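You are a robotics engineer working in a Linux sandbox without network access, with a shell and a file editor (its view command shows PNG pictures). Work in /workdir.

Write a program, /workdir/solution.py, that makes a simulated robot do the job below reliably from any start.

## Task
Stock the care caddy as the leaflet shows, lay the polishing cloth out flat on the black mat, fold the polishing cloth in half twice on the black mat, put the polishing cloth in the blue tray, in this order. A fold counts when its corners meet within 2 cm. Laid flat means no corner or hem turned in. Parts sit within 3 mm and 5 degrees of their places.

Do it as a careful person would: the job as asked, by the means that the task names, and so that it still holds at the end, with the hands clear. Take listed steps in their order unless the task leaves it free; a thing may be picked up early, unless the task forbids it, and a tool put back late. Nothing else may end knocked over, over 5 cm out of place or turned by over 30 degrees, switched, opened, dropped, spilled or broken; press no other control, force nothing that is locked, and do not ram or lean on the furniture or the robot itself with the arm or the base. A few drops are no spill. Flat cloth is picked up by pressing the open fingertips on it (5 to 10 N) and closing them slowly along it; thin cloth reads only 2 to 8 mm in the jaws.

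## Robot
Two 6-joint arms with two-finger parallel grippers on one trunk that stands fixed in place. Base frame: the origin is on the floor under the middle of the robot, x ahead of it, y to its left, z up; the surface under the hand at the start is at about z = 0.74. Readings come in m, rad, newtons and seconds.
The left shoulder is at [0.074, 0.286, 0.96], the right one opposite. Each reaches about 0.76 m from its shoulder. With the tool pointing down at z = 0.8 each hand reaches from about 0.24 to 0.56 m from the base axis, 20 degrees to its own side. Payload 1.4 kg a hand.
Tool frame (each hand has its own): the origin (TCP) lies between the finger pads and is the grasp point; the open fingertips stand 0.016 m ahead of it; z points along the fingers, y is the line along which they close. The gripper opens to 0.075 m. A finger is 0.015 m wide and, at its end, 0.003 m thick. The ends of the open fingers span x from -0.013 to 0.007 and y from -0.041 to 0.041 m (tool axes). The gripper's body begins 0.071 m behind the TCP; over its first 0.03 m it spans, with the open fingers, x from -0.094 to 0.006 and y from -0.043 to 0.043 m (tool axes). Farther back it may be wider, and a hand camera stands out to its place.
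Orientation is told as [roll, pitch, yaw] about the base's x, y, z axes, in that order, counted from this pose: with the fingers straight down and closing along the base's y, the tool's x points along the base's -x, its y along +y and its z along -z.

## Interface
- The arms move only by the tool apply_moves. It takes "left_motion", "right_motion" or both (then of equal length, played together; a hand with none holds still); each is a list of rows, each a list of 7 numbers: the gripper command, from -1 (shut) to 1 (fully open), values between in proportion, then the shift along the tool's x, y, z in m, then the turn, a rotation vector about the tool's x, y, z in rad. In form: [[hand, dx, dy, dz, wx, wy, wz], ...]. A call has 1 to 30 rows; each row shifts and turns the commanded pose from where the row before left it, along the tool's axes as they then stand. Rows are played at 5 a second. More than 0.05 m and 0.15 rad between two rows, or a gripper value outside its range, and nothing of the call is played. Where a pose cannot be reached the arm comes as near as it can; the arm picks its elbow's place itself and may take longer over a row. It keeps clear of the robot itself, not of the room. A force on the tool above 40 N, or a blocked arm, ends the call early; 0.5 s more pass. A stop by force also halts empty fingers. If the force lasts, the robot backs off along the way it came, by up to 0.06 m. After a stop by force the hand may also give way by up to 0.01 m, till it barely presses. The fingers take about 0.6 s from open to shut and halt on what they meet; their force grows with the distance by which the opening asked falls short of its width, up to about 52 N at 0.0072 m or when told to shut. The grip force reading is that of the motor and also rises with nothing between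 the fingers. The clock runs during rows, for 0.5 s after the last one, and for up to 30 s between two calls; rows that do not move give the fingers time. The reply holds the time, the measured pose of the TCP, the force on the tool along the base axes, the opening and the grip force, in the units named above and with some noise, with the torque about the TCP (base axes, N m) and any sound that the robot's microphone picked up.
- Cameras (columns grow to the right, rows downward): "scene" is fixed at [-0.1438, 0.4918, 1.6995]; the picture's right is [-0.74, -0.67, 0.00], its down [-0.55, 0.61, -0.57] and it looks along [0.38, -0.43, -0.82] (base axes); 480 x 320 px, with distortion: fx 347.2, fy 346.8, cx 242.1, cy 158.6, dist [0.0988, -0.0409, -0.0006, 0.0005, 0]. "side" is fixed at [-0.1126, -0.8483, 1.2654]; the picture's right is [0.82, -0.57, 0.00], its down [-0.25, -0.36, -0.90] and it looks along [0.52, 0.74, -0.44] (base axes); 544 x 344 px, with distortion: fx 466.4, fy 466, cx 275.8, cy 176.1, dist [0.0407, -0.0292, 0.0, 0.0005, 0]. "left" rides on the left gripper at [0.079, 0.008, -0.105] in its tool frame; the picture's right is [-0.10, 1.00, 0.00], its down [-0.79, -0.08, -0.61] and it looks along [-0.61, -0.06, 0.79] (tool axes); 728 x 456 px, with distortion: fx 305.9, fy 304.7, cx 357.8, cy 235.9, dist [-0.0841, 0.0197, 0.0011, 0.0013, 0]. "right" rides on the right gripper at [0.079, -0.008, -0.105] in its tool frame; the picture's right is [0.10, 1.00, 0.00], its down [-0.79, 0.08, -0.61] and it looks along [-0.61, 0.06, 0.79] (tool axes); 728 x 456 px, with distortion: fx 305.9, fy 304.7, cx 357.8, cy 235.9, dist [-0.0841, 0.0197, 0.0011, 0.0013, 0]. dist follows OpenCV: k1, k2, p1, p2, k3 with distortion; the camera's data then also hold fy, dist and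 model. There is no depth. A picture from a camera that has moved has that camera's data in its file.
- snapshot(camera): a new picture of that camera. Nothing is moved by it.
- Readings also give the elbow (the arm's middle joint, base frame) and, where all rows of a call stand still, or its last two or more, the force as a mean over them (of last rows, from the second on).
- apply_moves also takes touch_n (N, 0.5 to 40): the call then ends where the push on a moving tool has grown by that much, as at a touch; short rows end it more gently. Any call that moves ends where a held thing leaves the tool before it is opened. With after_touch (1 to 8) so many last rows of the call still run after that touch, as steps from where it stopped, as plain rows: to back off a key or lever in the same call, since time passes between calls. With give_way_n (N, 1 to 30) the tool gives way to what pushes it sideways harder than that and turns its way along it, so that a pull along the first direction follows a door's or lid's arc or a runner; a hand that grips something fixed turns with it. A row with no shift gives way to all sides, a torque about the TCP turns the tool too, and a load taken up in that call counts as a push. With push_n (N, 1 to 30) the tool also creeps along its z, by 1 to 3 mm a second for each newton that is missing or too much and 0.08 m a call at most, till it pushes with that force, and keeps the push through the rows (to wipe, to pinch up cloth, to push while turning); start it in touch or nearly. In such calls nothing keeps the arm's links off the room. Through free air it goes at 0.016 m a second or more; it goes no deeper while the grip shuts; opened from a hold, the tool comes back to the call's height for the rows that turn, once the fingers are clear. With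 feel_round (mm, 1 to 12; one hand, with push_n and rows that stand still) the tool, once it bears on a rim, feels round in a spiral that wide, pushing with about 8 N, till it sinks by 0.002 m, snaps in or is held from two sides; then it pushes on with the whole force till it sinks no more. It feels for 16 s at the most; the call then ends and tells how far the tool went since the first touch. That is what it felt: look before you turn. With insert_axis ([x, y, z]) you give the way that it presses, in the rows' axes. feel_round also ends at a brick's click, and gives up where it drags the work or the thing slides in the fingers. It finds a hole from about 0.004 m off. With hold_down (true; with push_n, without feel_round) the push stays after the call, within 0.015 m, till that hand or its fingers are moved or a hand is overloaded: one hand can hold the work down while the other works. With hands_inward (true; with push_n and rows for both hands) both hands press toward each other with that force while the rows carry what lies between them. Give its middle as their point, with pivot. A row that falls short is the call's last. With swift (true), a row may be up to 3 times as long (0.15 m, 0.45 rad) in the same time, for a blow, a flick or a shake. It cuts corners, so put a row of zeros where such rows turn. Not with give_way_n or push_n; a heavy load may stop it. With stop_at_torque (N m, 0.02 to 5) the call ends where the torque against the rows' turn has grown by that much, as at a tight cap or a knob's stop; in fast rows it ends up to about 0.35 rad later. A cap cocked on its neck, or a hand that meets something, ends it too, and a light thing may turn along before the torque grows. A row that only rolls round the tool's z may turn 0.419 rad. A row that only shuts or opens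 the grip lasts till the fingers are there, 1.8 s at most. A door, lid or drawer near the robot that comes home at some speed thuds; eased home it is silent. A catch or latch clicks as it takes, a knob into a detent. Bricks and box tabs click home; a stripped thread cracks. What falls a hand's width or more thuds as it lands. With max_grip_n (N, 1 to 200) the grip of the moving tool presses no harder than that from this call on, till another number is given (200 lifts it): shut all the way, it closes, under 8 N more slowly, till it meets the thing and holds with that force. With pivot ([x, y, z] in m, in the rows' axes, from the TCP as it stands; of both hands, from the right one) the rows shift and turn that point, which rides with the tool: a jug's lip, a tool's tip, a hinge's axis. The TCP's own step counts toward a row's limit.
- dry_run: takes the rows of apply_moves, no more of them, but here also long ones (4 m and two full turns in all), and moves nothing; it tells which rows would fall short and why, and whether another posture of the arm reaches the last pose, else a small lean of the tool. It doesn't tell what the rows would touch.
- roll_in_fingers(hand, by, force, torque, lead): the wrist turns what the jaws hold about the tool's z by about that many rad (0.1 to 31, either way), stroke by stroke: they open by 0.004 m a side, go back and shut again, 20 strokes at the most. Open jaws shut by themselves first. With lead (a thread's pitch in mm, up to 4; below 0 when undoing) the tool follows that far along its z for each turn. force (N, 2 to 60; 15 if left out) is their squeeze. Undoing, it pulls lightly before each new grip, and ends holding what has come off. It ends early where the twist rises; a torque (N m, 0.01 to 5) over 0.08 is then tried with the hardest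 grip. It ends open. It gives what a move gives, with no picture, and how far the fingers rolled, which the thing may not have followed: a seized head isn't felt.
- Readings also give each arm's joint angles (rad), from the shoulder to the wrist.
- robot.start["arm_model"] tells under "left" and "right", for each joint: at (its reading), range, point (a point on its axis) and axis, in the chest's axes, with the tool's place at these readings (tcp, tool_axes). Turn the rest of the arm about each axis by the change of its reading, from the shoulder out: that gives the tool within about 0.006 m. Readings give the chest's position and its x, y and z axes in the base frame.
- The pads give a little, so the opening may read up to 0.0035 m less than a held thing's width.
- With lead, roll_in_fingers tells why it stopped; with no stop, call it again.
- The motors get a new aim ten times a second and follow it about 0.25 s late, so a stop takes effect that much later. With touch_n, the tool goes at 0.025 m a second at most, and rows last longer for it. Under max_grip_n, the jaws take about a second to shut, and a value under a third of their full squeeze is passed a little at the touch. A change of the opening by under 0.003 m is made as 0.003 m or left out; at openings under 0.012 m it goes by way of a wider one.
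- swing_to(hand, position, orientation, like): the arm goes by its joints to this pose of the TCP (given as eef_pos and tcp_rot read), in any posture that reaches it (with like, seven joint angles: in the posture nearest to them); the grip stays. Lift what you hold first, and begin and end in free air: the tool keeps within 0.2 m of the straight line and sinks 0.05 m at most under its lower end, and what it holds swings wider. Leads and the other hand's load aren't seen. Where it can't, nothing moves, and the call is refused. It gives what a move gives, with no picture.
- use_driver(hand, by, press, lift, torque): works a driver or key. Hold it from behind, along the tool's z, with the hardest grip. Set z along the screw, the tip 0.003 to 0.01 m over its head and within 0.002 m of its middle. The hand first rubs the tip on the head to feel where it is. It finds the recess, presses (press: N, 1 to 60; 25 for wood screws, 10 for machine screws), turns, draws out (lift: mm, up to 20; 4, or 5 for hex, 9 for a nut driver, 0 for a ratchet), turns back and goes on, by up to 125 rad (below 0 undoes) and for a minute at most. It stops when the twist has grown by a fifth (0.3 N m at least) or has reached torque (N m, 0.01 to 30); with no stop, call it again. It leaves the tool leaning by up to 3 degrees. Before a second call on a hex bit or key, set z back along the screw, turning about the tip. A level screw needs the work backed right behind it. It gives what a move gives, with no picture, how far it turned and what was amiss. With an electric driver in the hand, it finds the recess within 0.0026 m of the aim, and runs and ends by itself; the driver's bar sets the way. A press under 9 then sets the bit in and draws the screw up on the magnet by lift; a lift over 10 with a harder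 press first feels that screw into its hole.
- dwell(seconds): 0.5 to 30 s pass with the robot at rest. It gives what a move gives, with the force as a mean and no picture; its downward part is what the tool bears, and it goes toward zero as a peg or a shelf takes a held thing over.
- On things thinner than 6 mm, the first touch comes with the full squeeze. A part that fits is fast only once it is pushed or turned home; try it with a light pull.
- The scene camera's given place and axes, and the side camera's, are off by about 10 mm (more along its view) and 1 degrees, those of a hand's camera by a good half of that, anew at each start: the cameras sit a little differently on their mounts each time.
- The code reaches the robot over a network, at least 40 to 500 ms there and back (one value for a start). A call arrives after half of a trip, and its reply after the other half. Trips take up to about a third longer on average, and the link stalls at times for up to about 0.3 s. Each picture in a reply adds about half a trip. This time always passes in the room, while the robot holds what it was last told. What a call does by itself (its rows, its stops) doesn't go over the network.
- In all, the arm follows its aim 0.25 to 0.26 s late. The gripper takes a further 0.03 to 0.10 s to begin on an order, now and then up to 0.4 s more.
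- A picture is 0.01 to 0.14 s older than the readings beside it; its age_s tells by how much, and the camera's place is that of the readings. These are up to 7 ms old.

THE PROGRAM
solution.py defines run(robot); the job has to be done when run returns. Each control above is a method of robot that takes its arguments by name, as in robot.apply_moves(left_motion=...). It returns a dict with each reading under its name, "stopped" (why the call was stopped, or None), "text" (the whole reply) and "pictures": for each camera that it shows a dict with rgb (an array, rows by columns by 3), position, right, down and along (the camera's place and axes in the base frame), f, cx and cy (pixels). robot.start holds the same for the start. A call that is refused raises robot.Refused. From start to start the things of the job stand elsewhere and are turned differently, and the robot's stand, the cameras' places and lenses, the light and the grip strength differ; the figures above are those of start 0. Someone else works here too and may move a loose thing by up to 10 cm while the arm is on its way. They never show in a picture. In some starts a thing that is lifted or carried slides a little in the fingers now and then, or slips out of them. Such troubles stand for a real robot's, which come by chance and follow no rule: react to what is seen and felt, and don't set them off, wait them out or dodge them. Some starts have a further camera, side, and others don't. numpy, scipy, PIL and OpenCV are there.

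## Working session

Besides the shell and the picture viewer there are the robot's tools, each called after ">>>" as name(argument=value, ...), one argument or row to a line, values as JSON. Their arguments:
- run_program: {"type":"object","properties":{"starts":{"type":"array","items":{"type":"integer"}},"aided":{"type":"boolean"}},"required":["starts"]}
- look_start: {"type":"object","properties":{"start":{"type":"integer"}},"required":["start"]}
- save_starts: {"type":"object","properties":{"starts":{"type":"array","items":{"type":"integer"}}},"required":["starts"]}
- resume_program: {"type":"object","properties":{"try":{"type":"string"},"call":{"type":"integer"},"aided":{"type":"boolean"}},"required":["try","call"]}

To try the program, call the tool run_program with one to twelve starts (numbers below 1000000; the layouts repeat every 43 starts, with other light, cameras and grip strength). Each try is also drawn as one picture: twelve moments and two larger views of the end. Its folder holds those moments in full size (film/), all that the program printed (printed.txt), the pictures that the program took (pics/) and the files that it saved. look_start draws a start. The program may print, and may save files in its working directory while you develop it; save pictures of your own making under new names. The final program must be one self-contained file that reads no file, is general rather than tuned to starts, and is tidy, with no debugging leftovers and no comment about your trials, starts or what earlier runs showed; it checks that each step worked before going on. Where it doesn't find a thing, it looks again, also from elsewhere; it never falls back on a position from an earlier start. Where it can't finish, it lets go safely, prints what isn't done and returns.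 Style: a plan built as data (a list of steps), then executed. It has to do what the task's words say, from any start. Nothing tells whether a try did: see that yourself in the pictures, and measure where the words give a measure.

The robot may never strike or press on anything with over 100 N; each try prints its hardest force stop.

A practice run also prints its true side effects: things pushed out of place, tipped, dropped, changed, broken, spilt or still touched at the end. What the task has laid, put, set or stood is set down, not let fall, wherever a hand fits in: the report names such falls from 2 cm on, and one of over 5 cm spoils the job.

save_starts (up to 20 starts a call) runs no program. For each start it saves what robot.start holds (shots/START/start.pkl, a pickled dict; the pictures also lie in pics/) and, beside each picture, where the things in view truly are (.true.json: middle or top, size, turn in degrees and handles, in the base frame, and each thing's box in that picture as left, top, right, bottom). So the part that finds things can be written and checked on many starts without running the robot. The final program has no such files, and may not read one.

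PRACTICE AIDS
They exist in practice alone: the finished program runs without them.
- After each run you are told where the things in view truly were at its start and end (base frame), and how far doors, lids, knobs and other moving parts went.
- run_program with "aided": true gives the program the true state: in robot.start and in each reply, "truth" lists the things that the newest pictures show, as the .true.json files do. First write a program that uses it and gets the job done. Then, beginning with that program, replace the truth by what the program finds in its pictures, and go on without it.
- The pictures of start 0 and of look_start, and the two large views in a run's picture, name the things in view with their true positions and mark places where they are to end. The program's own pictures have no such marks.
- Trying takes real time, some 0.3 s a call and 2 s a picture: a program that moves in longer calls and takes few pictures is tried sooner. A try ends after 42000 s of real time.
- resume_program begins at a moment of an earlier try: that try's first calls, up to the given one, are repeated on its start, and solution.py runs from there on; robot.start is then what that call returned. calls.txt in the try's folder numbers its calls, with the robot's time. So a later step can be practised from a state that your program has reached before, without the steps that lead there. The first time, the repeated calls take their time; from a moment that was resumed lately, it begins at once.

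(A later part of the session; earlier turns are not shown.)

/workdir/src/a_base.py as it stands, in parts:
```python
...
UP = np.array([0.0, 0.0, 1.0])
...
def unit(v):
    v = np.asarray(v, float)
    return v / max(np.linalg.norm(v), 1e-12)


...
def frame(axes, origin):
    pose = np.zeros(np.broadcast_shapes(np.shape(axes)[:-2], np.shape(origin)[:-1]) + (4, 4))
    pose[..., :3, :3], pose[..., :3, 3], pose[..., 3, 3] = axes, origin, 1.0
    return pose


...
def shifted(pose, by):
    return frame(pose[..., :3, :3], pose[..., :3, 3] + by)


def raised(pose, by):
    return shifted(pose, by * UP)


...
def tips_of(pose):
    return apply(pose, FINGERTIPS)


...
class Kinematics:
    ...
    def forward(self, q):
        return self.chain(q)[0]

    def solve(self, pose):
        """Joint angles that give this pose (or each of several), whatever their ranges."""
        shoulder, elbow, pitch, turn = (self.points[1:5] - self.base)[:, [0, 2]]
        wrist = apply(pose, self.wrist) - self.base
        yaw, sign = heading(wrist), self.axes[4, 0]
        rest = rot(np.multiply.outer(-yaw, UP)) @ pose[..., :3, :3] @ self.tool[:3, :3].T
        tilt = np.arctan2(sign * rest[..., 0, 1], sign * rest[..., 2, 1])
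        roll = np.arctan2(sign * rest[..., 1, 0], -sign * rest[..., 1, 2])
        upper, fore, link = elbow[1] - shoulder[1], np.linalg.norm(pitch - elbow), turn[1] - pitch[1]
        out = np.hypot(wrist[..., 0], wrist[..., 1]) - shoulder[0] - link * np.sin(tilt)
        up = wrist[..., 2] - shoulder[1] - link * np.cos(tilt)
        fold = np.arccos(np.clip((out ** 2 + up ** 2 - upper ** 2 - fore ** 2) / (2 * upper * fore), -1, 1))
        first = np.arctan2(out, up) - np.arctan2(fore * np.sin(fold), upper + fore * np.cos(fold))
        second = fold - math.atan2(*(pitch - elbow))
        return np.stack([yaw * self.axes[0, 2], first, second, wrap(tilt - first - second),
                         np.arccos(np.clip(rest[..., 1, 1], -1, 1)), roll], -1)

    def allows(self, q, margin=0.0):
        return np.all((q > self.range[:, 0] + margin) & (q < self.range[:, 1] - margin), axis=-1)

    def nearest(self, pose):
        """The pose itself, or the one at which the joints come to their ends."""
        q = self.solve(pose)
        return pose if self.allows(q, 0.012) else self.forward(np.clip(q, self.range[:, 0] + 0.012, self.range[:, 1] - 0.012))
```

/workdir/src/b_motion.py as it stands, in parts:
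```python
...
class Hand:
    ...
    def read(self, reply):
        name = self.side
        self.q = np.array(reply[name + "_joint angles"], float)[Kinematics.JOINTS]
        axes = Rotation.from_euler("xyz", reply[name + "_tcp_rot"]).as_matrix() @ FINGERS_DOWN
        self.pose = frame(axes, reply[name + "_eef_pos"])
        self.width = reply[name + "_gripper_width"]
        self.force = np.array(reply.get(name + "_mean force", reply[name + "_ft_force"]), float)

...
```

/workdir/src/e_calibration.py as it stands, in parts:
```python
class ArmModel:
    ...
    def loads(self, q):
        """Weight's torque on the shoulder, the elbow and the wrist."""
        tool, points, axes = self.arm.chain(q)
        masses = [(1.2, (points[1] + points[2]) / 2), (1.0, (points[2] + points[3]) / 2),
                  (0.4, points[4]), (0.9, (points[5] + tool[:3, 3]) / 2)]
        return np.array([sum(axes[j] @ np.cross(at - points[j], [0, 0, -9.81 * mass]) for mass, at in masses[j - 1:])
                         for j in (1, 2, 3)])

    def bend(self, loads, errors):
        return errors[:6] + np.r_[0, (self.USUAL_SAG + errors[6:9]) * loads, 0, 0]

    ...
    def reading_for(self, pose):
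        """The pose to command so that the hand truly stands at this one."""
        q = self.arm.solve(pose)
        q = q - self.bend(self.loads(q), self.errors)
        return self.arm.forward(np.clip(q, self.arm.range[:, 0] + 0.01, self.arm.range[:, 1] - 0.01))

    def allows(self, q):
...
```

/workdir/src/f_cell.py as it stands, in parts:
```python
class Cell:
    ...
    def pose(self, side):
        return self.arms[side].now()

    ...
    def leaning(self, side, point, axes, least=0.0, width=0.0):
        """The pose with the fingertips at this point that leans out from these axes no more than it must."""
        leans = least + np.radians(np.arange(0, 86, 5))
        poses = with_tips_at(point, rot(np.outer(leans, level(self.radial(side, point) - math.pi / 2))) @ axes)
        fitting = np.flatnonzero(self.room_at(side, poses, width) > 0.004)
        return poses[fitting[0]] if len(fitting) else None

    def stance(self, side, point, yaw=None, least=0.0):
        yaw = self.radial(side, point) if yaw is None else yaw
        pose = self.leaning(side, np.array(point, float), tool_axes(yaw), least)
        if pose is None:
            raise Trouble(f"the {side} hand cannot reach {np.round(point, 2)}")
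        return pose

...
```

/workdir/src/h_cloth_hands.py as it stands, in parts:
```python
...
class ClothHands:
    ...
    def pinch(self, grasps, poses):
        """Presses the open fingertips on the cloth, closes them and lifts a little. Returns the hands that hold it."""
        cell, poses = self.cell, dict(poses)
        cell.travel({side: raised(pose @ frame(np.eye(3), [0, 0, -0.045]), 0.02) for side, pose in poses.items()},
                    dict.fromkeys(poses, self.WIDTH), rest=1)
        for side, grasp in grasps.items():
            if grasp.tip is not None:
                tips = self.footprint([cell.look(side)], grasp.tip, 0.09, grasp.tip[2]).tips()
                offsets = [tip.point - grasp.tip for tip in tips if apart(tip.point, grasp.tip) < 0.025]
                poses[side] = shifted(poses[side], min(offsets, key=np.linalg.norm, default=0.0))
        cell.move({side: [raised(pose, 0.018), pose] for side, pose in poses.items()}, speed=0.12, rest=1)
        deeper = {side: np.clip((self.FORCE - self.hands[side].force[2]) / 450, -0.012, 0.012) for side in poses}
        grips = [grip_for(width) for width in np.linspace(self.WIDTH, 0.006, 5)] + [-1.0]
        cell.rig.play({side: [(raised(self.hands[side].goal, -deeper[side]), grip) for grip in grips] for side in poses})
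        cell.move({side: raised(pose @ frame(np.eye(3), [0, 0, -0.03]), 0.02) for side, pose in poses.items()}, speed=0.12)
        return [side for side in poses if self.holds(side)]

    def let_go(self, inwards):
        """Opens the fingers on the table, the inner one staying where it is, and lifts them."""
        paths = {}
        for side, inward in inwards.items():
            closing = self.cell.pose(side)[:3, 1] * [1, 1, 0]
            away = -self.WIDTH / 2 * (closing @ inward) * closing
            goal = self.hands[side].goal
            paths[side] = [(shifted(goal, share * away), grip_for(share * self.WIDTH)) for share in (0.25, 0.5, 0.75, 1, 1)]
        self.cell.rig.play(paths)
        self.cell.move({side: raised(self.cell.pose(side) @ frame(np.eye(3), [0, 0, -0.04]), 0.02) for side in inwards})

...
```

```bash
cd /workdir && python3 - <<'E'
p='src/a_base.py'; s=open(p).read()
s=s.replace('''    def solve(self, pose):
        """Joint angles that give this pose (or each of several), whatever their ranges."""''','''    def solve(self, pose, least_elbow=-math.inf):
        """Joint angles that give this pose (or each of several), whatever their ranges."""''')
s=s.replace('''        first = np.arctan2(out, up)''','''        fold = np.maximum(fold, least_elbow + math.atan2(*(pitch - elbow)))
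        first = np.arctan2(out, up)''')
s=s.replace('''        q = self.solve(pose)
        return pose if self.allows(q, 0.012) else self.forward(np.clip(q, self.range[:, 0] + 0.012, self.range[:, 1] - 0.012))
''','''        low, high = self.range.T + [[0.012], [-0.012]]
        return pose if self.allows(self.solve(pose), 0.012) else self.forward(np.clip(self.solve(pose, low[2]), low, high))
''')
open(p,'w').write(s)
p='src/e_calibration.py'; s=open(p).read()
s=s.replace('''        q = self.arm.solve(pose)
        q = q - self.bend(self.loads(q), self.errors)
        return self.arm.forward(np.clip(q, self.arm.range[:, 0] + 0.01, self.arm.range[:, 1] - 0.01))
''','''        q = self.arm.solve(pose, self.arm.range[2, 0])
        return self.arm.nearest(self.arm.forward(q - self.bend(self.loads(q), self.errors)))
''')
open(p,'w').write(s)
p='src/f_cell.py'; s=open(p).read()
s=s.replace('''    def stance(self''','''    def above(self, side, pose, height):
        """A pose drawn back from this one by that height, leaning out if the arm's reach asks for it."""
        back = -height * unit(pose[:3, 2] - UP)
        found = self.leaning(side, tips_of(pose) + back, pose[:3, :3])
        return self.hands[side].arm.nearest(shifted(pose, back)) if found is None else found

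    def stance(self''')
open(p,'w').write(s)
p='src/h_cloth_hands.py'; s=open(p).read()
s=s.replace("{side: raised(pose @ frame(np.eye(3), [0, 0, -0.045]), 0.02) for side, pose in poses.items()}","{side: cell.above(side, pose, 0.065) for side, pose in poses.items()}")
s=s.replace("{side: raised(pose @ frame(np.eye(3), [0, 0, -0.03]), 0.02) for side, pose in poses.items()}","{side: cell.above(side, pose, 0.05) for side, pose in poses.items()}")
s=s.replace("{side: raised(self.cell.pose(side) @ frame(np.eye(3), [0, 0, -0.04]), 0.02) for side in inwards}","{side: self.cell.above(side, self.cell.pose(side), 0.06) for side in inwards}")
open(p,'w').write(s)
E
dev/mk.sh dev/hooks.py dev/x_common.py dev/x_cloth4.py; for s in 0 1 2 3 4 5 6 7 8 9 10 11; do ./py dev/fake.py $s 200 | head -8; done
```

```text
1493 solution.py
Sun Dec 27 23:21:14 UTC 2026
[0.569,0.472,0.741]] 0.2
[53 t72.8 r5] OVER area 0.0621 L [0.268 0.158 0.989] 0.075 R [ 0.271 -0.084  0.989] 0.075 K [[0.502,0.348,0.741],[0.568,0.28,0.741],[0.49,0.31,0.763],[0.569,0.472,0.741]] 0.2

6,0.434,0.741]] 0.21
[53 t74.4 r4] OVER area 0.0615 L [0.379 0.092 0.99 ] 0.075 R [ 0.371 -0.146  0.99 ] 0.075 K [[0.618,0.295,0.741],[0.689,0.221,0.741],[0.615,0.256,0.757],[0.686,0.434,0.741]] 0.21

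9],[0.601,0.571,0.741]] 0.2
[53 t74.0 r4] OVER area 0.0612 L [0.275 0.252 0.99 ] 0.075 R [0.281 0.015 0.988] 0.075 K [[0.507,0.484,0.741],[0.568,0.4,0.741],[0.494,0.47,0.759],[0.601,0.571,0.741]] 0.2

8,0.442,0.741]] 0.21
[53 t73.8 r4] OVER area 0.0617 L [0.366 0.15  0.988] 0.075 R [ 0.375 -0.088  0.989] 0.075 K [[0.574,0.357,0.741],[0.579,0.265,0.741],[0.554,0.365,0.775],[0.708,0.442,0.741]] 0.21

35,0.452,0.742]] 0.24
[53 t70.2 r4] OVER area 0.0619 L [0.274 0.155 0.991] 0.075 R [ 0.28  -0.085  0.989] 0.075 K [[0.495,0.348,0.741],[0.536,0.25,0.741],[0.476,0.334,0.753],[0.635,0.452,0.742]] 0.24

8,0.385,0.743]] 0.22
[53 t71.6 r5] OVER area 0.0607 L [0.272 0.039 0.989] 0.075 R [ 0.27  -0.199  0.989] 0.075 K [[0.431,0.285,0.741],[0.487,0.192,0.741],[0.421,0.252,0.747],[0.538,0.385,0.743]] 0.22

0.629,0.4,0.742]] 0.22
[53 t71.2 r4] OVER area 0.0615 L [0.323 0.04  0.987] 0.075 R [ 0.317 -0.199  0.99 ] 0.075 K [[0.548,0.274,0.741],[0.604,0.203,0.741],[0.543,0.254,0.771],[0.629,0.4,0.742]] 0.22

.638,0.52,0.746]] 0.21
[53 t70.6 r4] OVER area 0.0618 L [0.269 0.158 0.989] 0.075 R [ 0.273 -0.084  0.989] 0.075 K [[0.504,0.431,0.741],[0.512,0.325,0.741],[0.478,0.382,0.77],[0.638,0.52,0.746]] 0.21

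8,0.308,0.741]] 0.18
[53 t75.4 r4] OVER area 0.0614 L [0.368 0.047 0.989] 0.075 R [ 0.365 -0.191  0.989] 0.075 K [[0.577,0.231,0.741],[0.613,0.154,0.741],[0.541,0.197,0.779],[0.698,0.308,0.741]] 0.18

.262,0.741]] 0.19
[53 t75.6 r5] OVER area 0.0608 L [ 0.322 -0.004  0.988] 0.075 R [ 0.319 -0.243  0.989] 0.075 K [[0.517,0.223,0.741],[0.555,0.114,0.741],[0.501,0.158,0.741],[0.605,0.262,0.741]] 0.19

0.316,0.741]] 0.24
[53 t72.0 r4] OVER area 0.0602 L [ 0.37  -0.002  0.987] 0.075 R [ 0.364 -0.24   0.989] 0.075 K [[0.564,0.253,0.741],[0.574,0.16,0.741],[0.548,0.187,0.785],[0.707,0.316,0.741]] 0.24

37,0.516,0.742]] 0.24
[53 t72.2 r4] OVER area 0.0610 L [0.321 0.208 0.991] 0.075 R [ 0.327 -0.03   0.988] 0.075 K [[0.512,0.406,0.741],[0.52,0.305,0.741],[0.493,0.383,0.762],[0.637,0.516,0.742]] 0.24
```

>>> run_program(
  starts=[0,1,2,3,4,5,6,7,8,9,10,11],
  aided=true,
)

```text
start 0: the program ran to its end; ended at 120 s after 67 calls; force stops 0; side effects: none; picture: runs/011_start0/film.png
truly, at the start (base frame, m): floor oil bottle middle [0.245, -0.443, 0.79], turned -50.0 degrees; beeswax jar middle [0.261, -0.24, 0.76], turned -5.0 degrees; felt buffer middle [0.305, -0.36, 0.764], turned 150.0 degrees; light stain pot middle [0.306, -0.436, 0.763], turned -168.0 degrees; dark stain pot middle [0.224, -0.334, 0.763], turned -3.0 degrees; polishing cloth middle [0.533, 0.367, 0.763], its own corners [[0.502, 0.348, 0.741], [0.568, 0.28, 0.741], [0.49, 0.31, 0.763], [0.569, 0.472, 0.741]], 20% lying open; black mat top [0.353, 0.03, 0.744], turned -90.0 degrees; tray top [0.276, 0.393, 0.744], turned -92.0 degrees; care caddy middle [0.423, -0.295, 0.753], turned -90.0 degrees; leaflet middle [0.667, -0.212, 0.873], turned -90.0 degrees; blue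 tray middle [0.276, 0.393, 0.75], turned -92.0 degrees; yellow plug middle [0.33, -0.58, 0.747], turned -90.0 degrees
truly, at the end (base frame, m): floor oil bottle middle [0.245, -0.443, 0.79], turned -50.0 degrees; beeswax jar middle [0.261, -0.24, 0.76], turned -5.0 degrees; felt buffer middle [0.305, -0.36, 0.764], turned 150.0 degrees; light stain pot middle [0.306, -0.436, 0.763], turned -168.0 degrees; dark stain pot middle [0.224, -0.334, 0.763], turned -3.0 degrees; polishing cloth middle [0.285, -0.013, 0.756], its own corners [[0.352, -0.004, 0.762], [0.348, -0.105, 0.748], [0.258, -0.121, 0.752], [0.244, 0.157, 0.748]], 29% lying open; black mat top [0.353, 0.03, 0.744], turned -90.0 degrees; tray top [0.276, 0.393, 0.744], turned -92.0 degrees; blue tray middle [0.276, 0.393, 0.75], turned -92.0 degrees; care caddy middle [0.423, -0.295, 0.753], turned -90.0 degrees; leaflet middle [0.667, -0.212, 0.873], turned -90.0 degrees

start 1: the program ran to its end; ended at 310 s after 156 calls; force stops 0; side effects: none; picture: runs/011_start1/film.png
truly, at the start (base frame, m): floor oil bottle middle [0.496, -0.47, 0.79], turned -82.0 degrees; beeswax jar middle [0.398, -0.307, 0.76], turned -86.0 degrees; felt buffer middle [0.374, -0.43, 0.764], turned 149.0 degrees; light stain pot middle [0.309, -0.308, 0.763], turned 63.0 degrees; dark stain pot middle [0.312, -0.244, 0.763], turned -3.0 degrees; polishing cloth middle [0.656, 0.312, 0.762], its own corners [[0.618, 0.295, 0.741], [0.689, 0.221, 0.741], [0.615, 0.256, 0.757], [0.686, 0.434, 0.741]], 21% lying open; black mat top [0.453, -0.02, 0.744], turned -90.0 degrees; tray top [0.409, 0.331, 0.744], turned -96.0 degrees; yellow lead middle [0.331, -0.66, 0.743]; yellow plug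 middle [0.43, -0.63, 0.747], turned -90.0 degrees; blue tray middle [0.409, 0.331, 0.75], turned -96.0 degrees; yellow plug middle [0.43, -0.69, 0.747], turned -90.0 degrees; care caddy middle [0.523, -0.345, 0.753], turned -90.0 degrees; gypsum cube middle [0.523, -0.698, 0.775], turned -90.0 degrees; red plug middle [0.43, -0.774, 0.747], turned -90.0 degrees; cement cube middle [0.523, -0.776, 0.775], turned -90.0 degrees
truly, at the end (base frame, m): floor oil bottle middle [0.496, -0.47, 0.79], turned -82.0 degrees; beeswax jar middle [0.398, -0.307, 0.76], turned -86.0 degrees; felt buffer middle [0.374, -0.43, 0.764], turned 149.0 degrees; light stain pot middle [0.309, -0.308, 0.763], turned 63.0 degrees; dark stain pot middle [0.312, -0.244, 0.763], turned -3.0 degrees; polishing cloth middle [0.38, -0.002, 0.749], its own corners [[0.29, -0.14, 0.746], [0.504, -0.146, 0.749], [0.503, 0.138, 0.751], [0.267, 0.121, 0.751]], 76% lying open; black mat top [0.453, -0.02, 0.744], turned -90.0 degrees; tray top [0.409, 0.331, 0.744], turned -96.0 degrees; blue tray middle [0.409, 0.331, 0.75], turned -96.0 degrees; care caddy middle [0.523, -0.345, 0.753], turned -90.0 degrees; leaflet middle [0.789, -0.196, 0.873], turned -96.0 degrees

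start 2: the program ran to its end; ended at 363 s after 156 calls; force stops 0; side effects: none; picture: runs/011_start2/film.png
truly, at the start (base frame, m): floor oil bottle middle [0.287, -0.136, 0.79], turned -171.0 degrees; beeswax jar middle [0.266, -0.22, 0.76], turned -117.0 degrees; felt buffer middle [0.222, -0.304, 0.764], turned -170.0 degrees; light stain pot middle [0.348, -0.331, 0.763], turned 10.0 degrees; dark stain pot middle [0.208, -0.112, 0.763], turned 158.0 degrees; polishing cloth middle [0.549, 0.512, 0.766], its own corners [[0.507, 0.484, 0.741], [0.568, 0.4, 0.741], [0.494, 0.47, 0.759], [0.601, 0.571, 0.741]], 20% lying open; black mat top [0.353, 0.13, 0.744], turned -90.0 degrees; tray top [0.284, 0.485, 0.744], turned -99.0 degrees; care caddy middle [0.423, -0.195, 0.753], turned -90.0 degrees; blue tray middle [0.284, 0.485, 0.75], turned -99.0 degrees; leaflet middle [0.664, -0.119, 0.873], turned -91.0 degrees
truly, at the end (base frame, m): floor oil bottle middle [0.278, -0.145, 0.79], turned -167.0 degrees; beeswax jar middle [0.266, -0.22, 0.76], turned -117.0 degrees; felt buffer middle [0.222, -0.304, 0.764], turned -170.0 degrees; light stain pot middle [0.348, -0.331, 0.763], turned 10.0 degrees; dark stain pot middle [0.208, -0.112, 0.763], turned 158.0 degrees; polishing cloth middle [0.418, 0.121, 0.751], its own corners [[0.349, 0.259, 0.745], [0.346, 0.019, 0.745], [0.515, -0.023, 0.751], [0.519, 0.246, 0.745]], 63% lying open; black mat top [0.353, 0.13, 0.744], turned -90.0 degrees; tray top [0.284, 0.485, 0.744], turned -99.0 degrees; blue tray middle [0.284, 0.485, 0.75], turned -99.0 degrees; care caddy middle [0.423, -0.195, 0.753], turned -90.0 degrees; leaflet middle [0.664, -0.119, 0.873], turned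 -91.0 degrees

start 3: the program ran to its end; ended at 355 s after 152 calls; force stops 0; side effects: none; picture: runs/011_start3/film.png
truly, at the start (base frame, m): floor oil bottle middle [0.404, -0.382, 0.79], turned 58.0 degrees; beeswax jar middle [0.401, -0.254, 0.76], turned -99.0 degrees; felt buffer middle [0.393, -0.475, 0.764], turned -170.0 degrees; light stain pot middle [0.322, -0.268, 0.763], turned 163.0 degrees; dark stain pot middle [0.312, -0.328, 0.763], turned -30.0 degrees; polishing cloth middle [0.616, 0.365, 0.762], its own corners [[0.574, 0.357, 0.741], [0.579, 0.265, 0.741], [0.554, 0.365, 0.775], [0.708, 0.442, 0.741]], 21% lying open; black mat top [0.453, 0.03, 0.744], turned -90.0 degrees; tray top [0.393, 0.389, 0.744], turned -86.0 degrees; care caddy middle [0.523, -0.295, 0.753], turned -90.0 degrees; blue tray middle [0.393, 0.389, 0.75], turned -86.0 degrees; yellow plug middle [0.43, -0.58, 0.747], turned -90.0 degrees
truly, at the end (base frame, m): floor oil bottle middle [0.404, -0.382, 0.79], turned 58.0 degrees; beeswax jar middle [0.401, -0.254, 0.76], turned -99.0 degrees; felt buffer middle [0.393, -0.475, 0.764], turned -170.0 degrees; light stain pot middle [0.322, -0.268, 0.763], turned 163.0 degrees; dark stain pot middle [0.312, -0.328, 0.763], turned -30.0 degrees; polishing cloth middle [0.466, 0.043, 0.749], its own corners [[0.559, 0.164, 0.763], [0.366, 0.198, 0.745], [0.326, -0.076, 0.755], [0.576, -0.097, 0.745]], 76% lying open; black mat top [0.453, 0.03, 0.744], turned -90.0 degrees; tray top [0.393, 0.389, 0.744], turned -86.0 degrees; care caddy middle [0.523, -0.295, 0.753], turned -90.0 degrees; blue tray middle [0.393, 0.389, 0.75], turned -86.0 degrees; leaflet middle [0.767,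 -0.142, 0.873], turned -103.0 degrees

start 4: the program ran to its end; ended at 296 s after 153 calls; force stops 0; side effects: none; picture: runs/011_start4/film.png
truly, at the start (base frame, m): floor oil bottle middle [0.307, -0.371, 0.79], turned -9.0 degrees; beeswax jar middle [0.217, -0.405, 0.76], turned -30.0 degrees; felt buffer middle [0.242, -0.295, 0.764], turned 134.0 degrees; light stain pot middle [0.311, -0.217, 0.763], turned -86.0 degrees; dark stain pot middle [0.202, -0.18, 0.763], turned -34.0 degrees; polishing cloth middle [0.54, 0.347, 0.757], its own corners [[0.495, 0.348, 0.741], [0.536, 0.25, 0.741], [0.476, 0.334, 0.753], [0.635, 0.452, 0.742]], 24% lying open; black mat top [0.353, 0.03, 0.744], turned -90.0 degrees; tray top [0.282, 0.381, 0.744], turned -91.0 degrees; care caddy middle [0.423, -0.295, 0.753], turned -90.0 degrees; blue tray middle [0.282, 0.381, 0.75], turned -91.0 degrees; leaflet middle [0.706, -0.135, 0.873], turned -89.0 degrees
truly, at the end (base frame, m): floor oil bottle middle [0.307, -0.371, 0.79], turned -9.0 degrees; beeswax jar middle [0.217, -0.405, 0.76], turned -30.0 degrees; felt buffer middle [0.242, -0.295, 0.764], turned 134.0 degrees; light stain pot middle [0.311, -0.217, 0.763], turned -86.0 degrees; dark stain pot middle [0.202, -0.18, 0.763], turned -34.0 degrees; polishing cloth middle [0.306, 0.027, 0.749], its own corners [[0.356, 0.147, 0.749], [0.383, -0.125, 0.745], [0.215, -0.102, 0.753], [0.221, 0.171, 0.745]], 61% lying open; black mat top [0.353, 0.03, 0.744], turned -90.0 degrees; tray top [0.282, 0.381, 0.744], turned -91.0 degrees; blue tray middle [0.282, 0.381, 0.75], turned -91.0 degrees; care caddy middle [0.423, -0.295, 0.753], turned -90.0 degrees

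start 5: the program ran to its end; ended at 383 s after 174 calls; force stops 0; side effects: none; picture: runs/011_start5/film.png
truly, at the start (base frame, m): floor oil bottle middle [0.219, -0.456, 0.79], turned -174.0 degrees; beeswax jar middle [0.288, -0.432, 0.76], turned 9.0 degrees; felt buffer middle [0.3, -0.551, 0.764], turned -9.0 degrees; light stain pot middle [0.24, -0.352, 0.763], turned -49.0 degrees; dark stain pot middle [0.279, -0.297, 0.763], turned -172.0 degrees; polishing cloth middle [0.47, 0.301, 0.76], its own corners [[0.431, 0.285, 0.741], [0.487, 0.192, 0.741], [0.421, 0.252, 0.747], [0.538, 0.385, 0.743]], 22% lying open; black mat top [0.353, -0.07, 0.744], turned -90.0 degrees; tray top [0.283, 0.285, 0.744], turned -92.0 degrees; care caddy middle [0.423, -0.395, 0.753], turned -90.0 degrees; blue tray middle [0.283, 0.285, 0.75], turned -92.0 degrees; leaflet middle [0.679, -0.193, 0.873], turned -100.0 degrees
truly, at the end (base frame, m): floor oil bottle middle [0.219, -0.456, 0.79], turned -174.0 degrees; beeswax jar middle [0.288, -0.432, 0.76], turned 9.0 degrees; felt buffer middle [0.3, -0.551, 0.764], turned -9.0 degrees; light stain pot middle [0.24, -0.352, 0.763], turned -49.0 degrees; dark stain pot middle [0.279, -0.298, 0.763], turned -173.0 degrees; polishing cloth middle [0.411, -0.02, 0.75], its own corners [[0.491, -0.119, 0.745], [0.295, -0.135, 0.753], [0.316, -0.03, 0.749], [0.488, 0.128, 0.747]], 54% lying open; black mat top [0.353, -0.07, 0.744], turned -90.0 degrees; tray top [0.283, 0.285, 0.744], turned -92.0 degrees; blue tray middle [0.283, 0.285, 0.75], turned -92.0 degrees; care caddy middle [0.423, -0.395, 0.753], turned -90.0 degrees; leaflet middle [0.679, -0.193, 0.873], turned -100.0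 degrees

start 6: the program ran to its end; ended at 59 s after 37 calls; force stops 0; side effects: none; picture: runs/011_start6/film.png
truly, at the start (base frame, m): floor oil bottle middle [0.309, -0.447, 0.79], turned -6.0 degrees; beeswax jar middle [0.295, -0.328, 0.76], turned 137.0 degrees; felt buffer middle [0.302, -0.516, 0.764], turned -2.0 degrees; light stain pot middle [0.369, -0.465, 0.763], turned 84.0 degrees; dark stain pot middle [0.365, -0.536, 0.763], turned -110.0 degrees; polishing cloth middle [0.581, 0.294, 0.765], its own corners [[0.548, 0.274, 0.741], [0.604, 0.203, 0.741], [0.543, 0.254, 0.771], [0.629, 0.4, 0.742]], 22% lying open; black mat top [0.403, -0.07, 0.744], turned -90.0 degrees; tray top [0.348, 0.296, 0.744], turned -97.0 degrees; yellow lead middle [0.281, -0.71, 0.743]; yellow plug middle [0.38, -0.68, 0.747], turned -90.0 degrees; care caddy middle [0.473, -0.395, 0.753], turned -90.0 degrees; blue tray middle [0.348, 0.296, 0.75], turned -97.0 degrees; yellow plug middle [0.38, -0.74, 0.747], turned -90.0 degrees; gypsum cube middle [0.473, -0.748, 0.775], turned -90.0 degrees; red plug middle [0.38, -0.824, 0.747], turned -90.0 degrees
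truly, at the end (base frame, m): floor oil bottle middle [0.309, -0.447, 0.79], turned -6.0 degrees; beeswax jar middle [0.295, -0.328, 0.76], turned 137.0 degrees; felt buffer middle [0.302, -0.516, 0.764], turned -2.0 degrees; light stain pot middle [0.369, -0.465, 0.763], turned 84.0 degrees; dark stain pot middle [0.365, -0.536, 0.763], turned -110.0 degrees; polishing cloth middle [0.312, -0.137, 0.759], its own corners [[0.325, -0.191, 0.745], [0.354, -0.219, 0.745], [0.283, -0.204, 0.766], [0.38, -0.054, 0.746]], 20% lying open; black mat top [0.403, -0.07, 0.744], turned -90.0 degrees; tray top [0.348, 0.296, 0.744], turned -97.0 degrees; care caddy middle [0.473, -0.395, 0.753], turned -90.0 degrees; blue tray middle [0.348, 0.296, 0.75], turned -97.0 degrees; leaflet middle [0.755, -0.163, 0.873], turned -91.0 degrees

start 7: the program ran to its end; ended at 177 s after 82 calls; force stops 0; side effects: none; picture: runs/011_start7/film.png
truly, at the start (base frame, m): floor oil bottle middle [0.312, -0.274, 0.79], turned 96.0 degrees; beeswax jar middle [0.243, -0.261, 0.76], turned 76.0 degrees; felt buffer middle [0.285, -0.419, 0.764], turned 162.0 degrees; light stain pot middle [0.233, -0.331, 0.763], turned -6.0 degrees; dark stain pot middle [0.362, -0.435, 0.763], turned -20.0 degrees; polishing cloth middle [0.54, 0.428, 0.76], its own corners [[0.504, 0.431, 0.741], [0.512, 0.325, 0.741], [0.478, 0.382, 0.77], [0.638, 0.52, 0.746]], 21% lying open; black mat top [0.353, 0.03, 0.744], turned -90.0 degrees; tray top [0.271, 0.348, 0.744], turned -91.0 degrees; care caddy middle [0.423, -0.295, 0.753], turned -90.0 degrees; blue tray middle [0.271, 0.348, 0.75], turned -91.0 degrees; leaflet middle [0.722, -0.19, 0.873], turned -90.0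 degrees; yellow plug middle [0.33, -0.58, 0.747], turned -90.0 degrees
truly, at the end (base frame, m): floor oil bottle middle [0.312, -0.274, 0.79], turned 96.0 degrees; beeswax jar middle [0.243, -0.261, 0.76], turned 76.0 degrees; felt buffer middle [0.285, -0.419, 0.764], turned 162.0 degrees; light stain pot middle [0.233, -0.331, 0.763], turned -6.0 degrees; dark stain pot middle [0.362, -0.435, 0.763], turned -20.0 degrees; polishing cloth middle [0.319, 0.006, 0.75], its own corners [[0.226, -0.123, 0.751], [0.375, -0.128, 0.746], [0.355, 0.125, 0.751], [0.226, 0.148, 0.745]], 61% lying open; black mat top [0.353, 0.03, 0.744], turned -90.0 degrees; tray top [0.271, 0.348, 0.744], turned -91.0 degrees; blue tray middle [0.271, 0.348, 0.75], turned -91.0 degrees; care caddy middle [0.423, -0.295, 0.753], turned -90.0 degrees

start 8: the program ran to its end; ended at 230 s after 138 calls; force stops 0; side effects: none; picture: runs/011_start8/film.png
truly, at the start (base frame, m): floor oil bottle middle [0.314, -0.403, 0.79], turned -117.0 degrees; beeswax jar middle [0.422, -0.539, 0.76], turned 117.0 degrees; felt buffer middle [0.393, -0.356, 0.764], turned 5.0 degrees; light stain pot middle [0.314, -0.329, 0.763], turned 89.0 degrees; dark stain pot middle [0.355, -0.461, 0.763], turned -173.0 degrees; polishing cloth middle [0.61, 0.236, 0.764], its own corners [[0.577, 0.231, 0.741], [0.613, 0.154, 0.741], [0.541, 0.197, 0.779], [0.698, 0.308, 0.741]], 18% lying open; black mat top [0.453, -0.07, 0.744], turned -90.0 degrees; tray top [0.41, 0.253, 0.744], turned -87.0 degrees; care caddy middle [0.523, -0.395, 0.753], turned -90.0 degrees; blue tray middle [0.41, 0.253, 0.75], turned -87.0 degrees
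truly, at the end (base frame, m): floor oil bottle middle [0.314, -0.403, 0.79], turned -117.0 degrees; beeswax jar middle [0.422, -0.539, 0.76], turned 117.0 degrees; felt buffer middle [0.393, -0.356, 0.764], turned 5.0 degrees; light stain pot middle [0.314, -0.329, 0.763], turned 89.0 degrees; dark stain pot middle [0.355, -0.461, 0.763], turned -173.0 degrees; polishing cloth middle [0.393, -0.036, 0.753], its own corners [[0.313, -0.189, 0.745], [0.474, -0.135, 0.745], [0.418, 0.071, 0.747], [0.287, 0.076, 0.75]], 54% lying open; black mat top [0.453, -0.07, 0.744], turned -90.0 degrees; tray top [0.41, 0.253, 0.744], turned -87.0 degrees; blue tray middle [0.41, 0.253, 0.75], turned -87.0 degrees; care caddy middle [0.523, -0.395, 0.753], turned -90.0 degrees

start 9: the program ran to its end; ended at 316 s after 146 calls; force stops 0; side effects: none; picture: runs/011_start9/film.png
truly, at the start (base frame, m): floor oil bottle middle [0.324, -0.547, 0.79], turned -156.0 degrees; beeswax jar middle [0.315, -0.471, 0.76], turned 107.0 degrees; felt buffer middle [0.333, -0.379, 0.764], turned -130.0 degrees; light stain pot middle [0.252, -0.58, 0.763], turned 94.0 degrees; dark stain pot middle [0.256, -0.387, 0.763], turned 142.0 degrees; polishing cloth middle [0.548, 0.21, 0.762], its own corners [[0.517, 0.223, 0.741], [0.555, 0.114, 0.741], [0.501, 0.158, 0.741], [0.605, 0.262, 0.741]], 19% lying open; black mat top [0.403, -0.12, 0.744], turned -90.0 degrees; tray top [0.329, 0.221, 0.744], turned -88.0 degrees; care caddy middle [0.473, -0.445, 0.753], turned -90.0 degrees; blue tray middle [0.329, 0.221, 0.75], turned -88.0 degrees
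truly, at the end (base frame, m): floor oil bottle middle [0.324, -0.547, 0.79], turned -156.0 degrees; beeswax jar middle [0.315, -0.471, 0.76], turned 107.0 degrees; felt buffer middle [0.333, -0.379, 0.764], turned -130.0 degrees; light stain pot middle [0.252, -0.58, 0.763], turned 94.0 degrees; dark stain pot middle [0.26, -0.39, 0.763], turned 142.0 degrees; polishing cloth middle [0.295, -0.098, 0.752], its own corners [[0.278, 0.108, 0.749], [0.379, -0.103, 0.751], [0.265, -0.297, 0.745], [0.394, -0.107, 0.757]], 29% lying open; black mat top [0.403, -0.12, 0.744], turned -90.0 degrees; tray top [0.329, 0.221, 0.744], turned -88.0 degrees; blue tray middle [0.329, 0.221, 0.75], turned -88.0 degrees; care caddy middle [0.473, -0.445, 0.753], turned -90.0 degrees

start 10: the program ran to its end; ended at 260 s after 145 calls; force stops 0; side effects: none; picture: runs/011_start10/film.png
truly, at the start (base frame, m): floor oil bottle middle [0.415, -0.574, 0.79], turned 154.0 degrees; beeswax jar middle [0.33, -0.544, 0.76], turned 46.0 degrees; felt buffer middle [0.315, -0.364, 0.764], turned -82.0 degrees; light stain pot middle [0.391, -0.47, 0.763], turned 41.0 degrees; dark stain pot middle [0.294, -0.432, 0.763], turned -51.0 degrees; polishing cloth middle [0.607, 0.242, 0.761], its own corners [[0.564, 0.253, 0.741], [0.574, 0.16, 0.741], [0.548, 0.187, 0.785], [0.707, 0.316, 0.741]], 24% lying open; black mat top [0.453, -0.12, 0.744], turned -90.0 degrees; tray top [0.402, 0.21, 0.744], turned -79.0 degrees; blue tray middle [0.402, 0.21, 0.75], turned -79.0 degrees; yellow lead middle [0.331, -0.76, 0.743]; yellow plug middle [0.43, -0.73, 0.747], turned -90.0 degrees; care caddy middle [0.523, -0.445, 0.753], turned -90.0 degrees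; yellow plug middle [0.43, -0.79, 0.747], turned -90.0 degrees
truly, at the end (base frame, m): floor oil bottle middle [0.415, -0.574, 0.79], turned 154.0 degrees; beeswax jar middle [0.33, -0.544, 0.76], turned 46.0 degrees; felt buffer middle [0.315, -0.364, 0.764], turned -82.0 degrees; light stain pot middle [0.391, -0.47, 0.763], turned 41.0 degrees; dark stain pot middle [0.294, -0.432, 0.763], turned -51.0 degrees; polishing cloth middle [0.377, -0.122, 0.75], its own corners [[0.332, 0.038, 0.758], [0.249, -0.221, 0.741], [0.434, -0.279, 0.749], [0.492, -0.013, 0.753]], 60% lying open; black mat top [0.453, -0.12, 0.744], turned -90.0 degrees; tray top [0.402, 0.21, 0.744], turned -79.0 degrees; blue tray middle [0.402, 0.21, 0.75], turned -79.0 degrees; care caddy middle [0.523, -0.445, 0.753], turned -90.0 degrees

start 11: the program ran to its end; ended at 294 s after 145 calls; force stops 0; side effects: none; picture: runs/011_start11/film.png
truly, at the start (base frame, m): floor oil bottle middle [0.339, -0.159, 0.79], turned -101.0 degrees; beeswax jar middle [0.271, -0.266, 0.76], turned -94.0 degrees; felt buffer middle [0.279, -0.347, 0.764], turned -168.0 degrees; light stain pot middle [0.261, -0.174, 0.763], turned -137.0 degrees; dark stain pot middle [0.373, -0.358, 0.763], turned 6.0 degrees; polishing cloth middle [0.552, 0.415, 0.759], its own corners [[0.512, 0.406, 0.741], [0.52, 0.305, 0.741], [0.493, 0.383, 0.762], [0.637, 0.516, 0.742]], 24% lying open; black mat top [0.403, 0.08, 0.744], turned -90.0 degrees; tray top [0.357, 0.417, 0.744], turned -90.0 degrees; yellow lead middle [0.281, -0.56, 0.743]; yellow plug middle [0.38, -0.53, 0.747], turned -90.0 degrees; yellow plug middle [0.38, -0.59, 0.747], turned -90.0 degrees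; gypsum cube middle [0.473, -0.598, 0.775], turned -90.0 degrees; red plug middle [0.38, -0.674, 0.747], turned -90.0 degrees; cement cube middle [0.473, -0.676, 0.775], turned -90.0 degrees; care caddy middle [0.473, -0.245, 0.753], turned -90.0 degrees; blue tray middle [0.357, 0.417, 0.75], turned -90.0 degrees
truly, at the end (base frame, m): floor oil bottle middle [0.339, -0.159, 0.79], turned -101.0 degrees; beeswax jar middle [0.271, -0.266, 0.76], turned -94.0 degrees; felt buffer middle [0.279, -0.347, 0.764], turned -168.0 degrees; light stain pot middle [0.261, -0.174, 0.763], turned -137.0 degrees; dark stain pot middle [0.373, -0.358, 0.763], turned 6.0 degrees; polishing cloth middle [0.392, 0.066, 0.757], its own corners [[0.454, 0.104, 0.745], [0.334, -0.09, 0.77], [0.457, 0.105, 0.745], [0.409, 0.238, 0.745]], 36% lying open; black mat top [0.403, 0.08, 0.744], turned -90.0 degrees; tray top [0.357, 0.417, 0.744], turned -90.0 degrees; blue tray middle [0.357, 0.417, 0.75], turned -90.0 degrees; care caddy middle [0.473, -0.245, 0.753], turned -90.0 degrees; leaflet middle [0.72, -0.176, 0.873], turned -100.0 degrees
```

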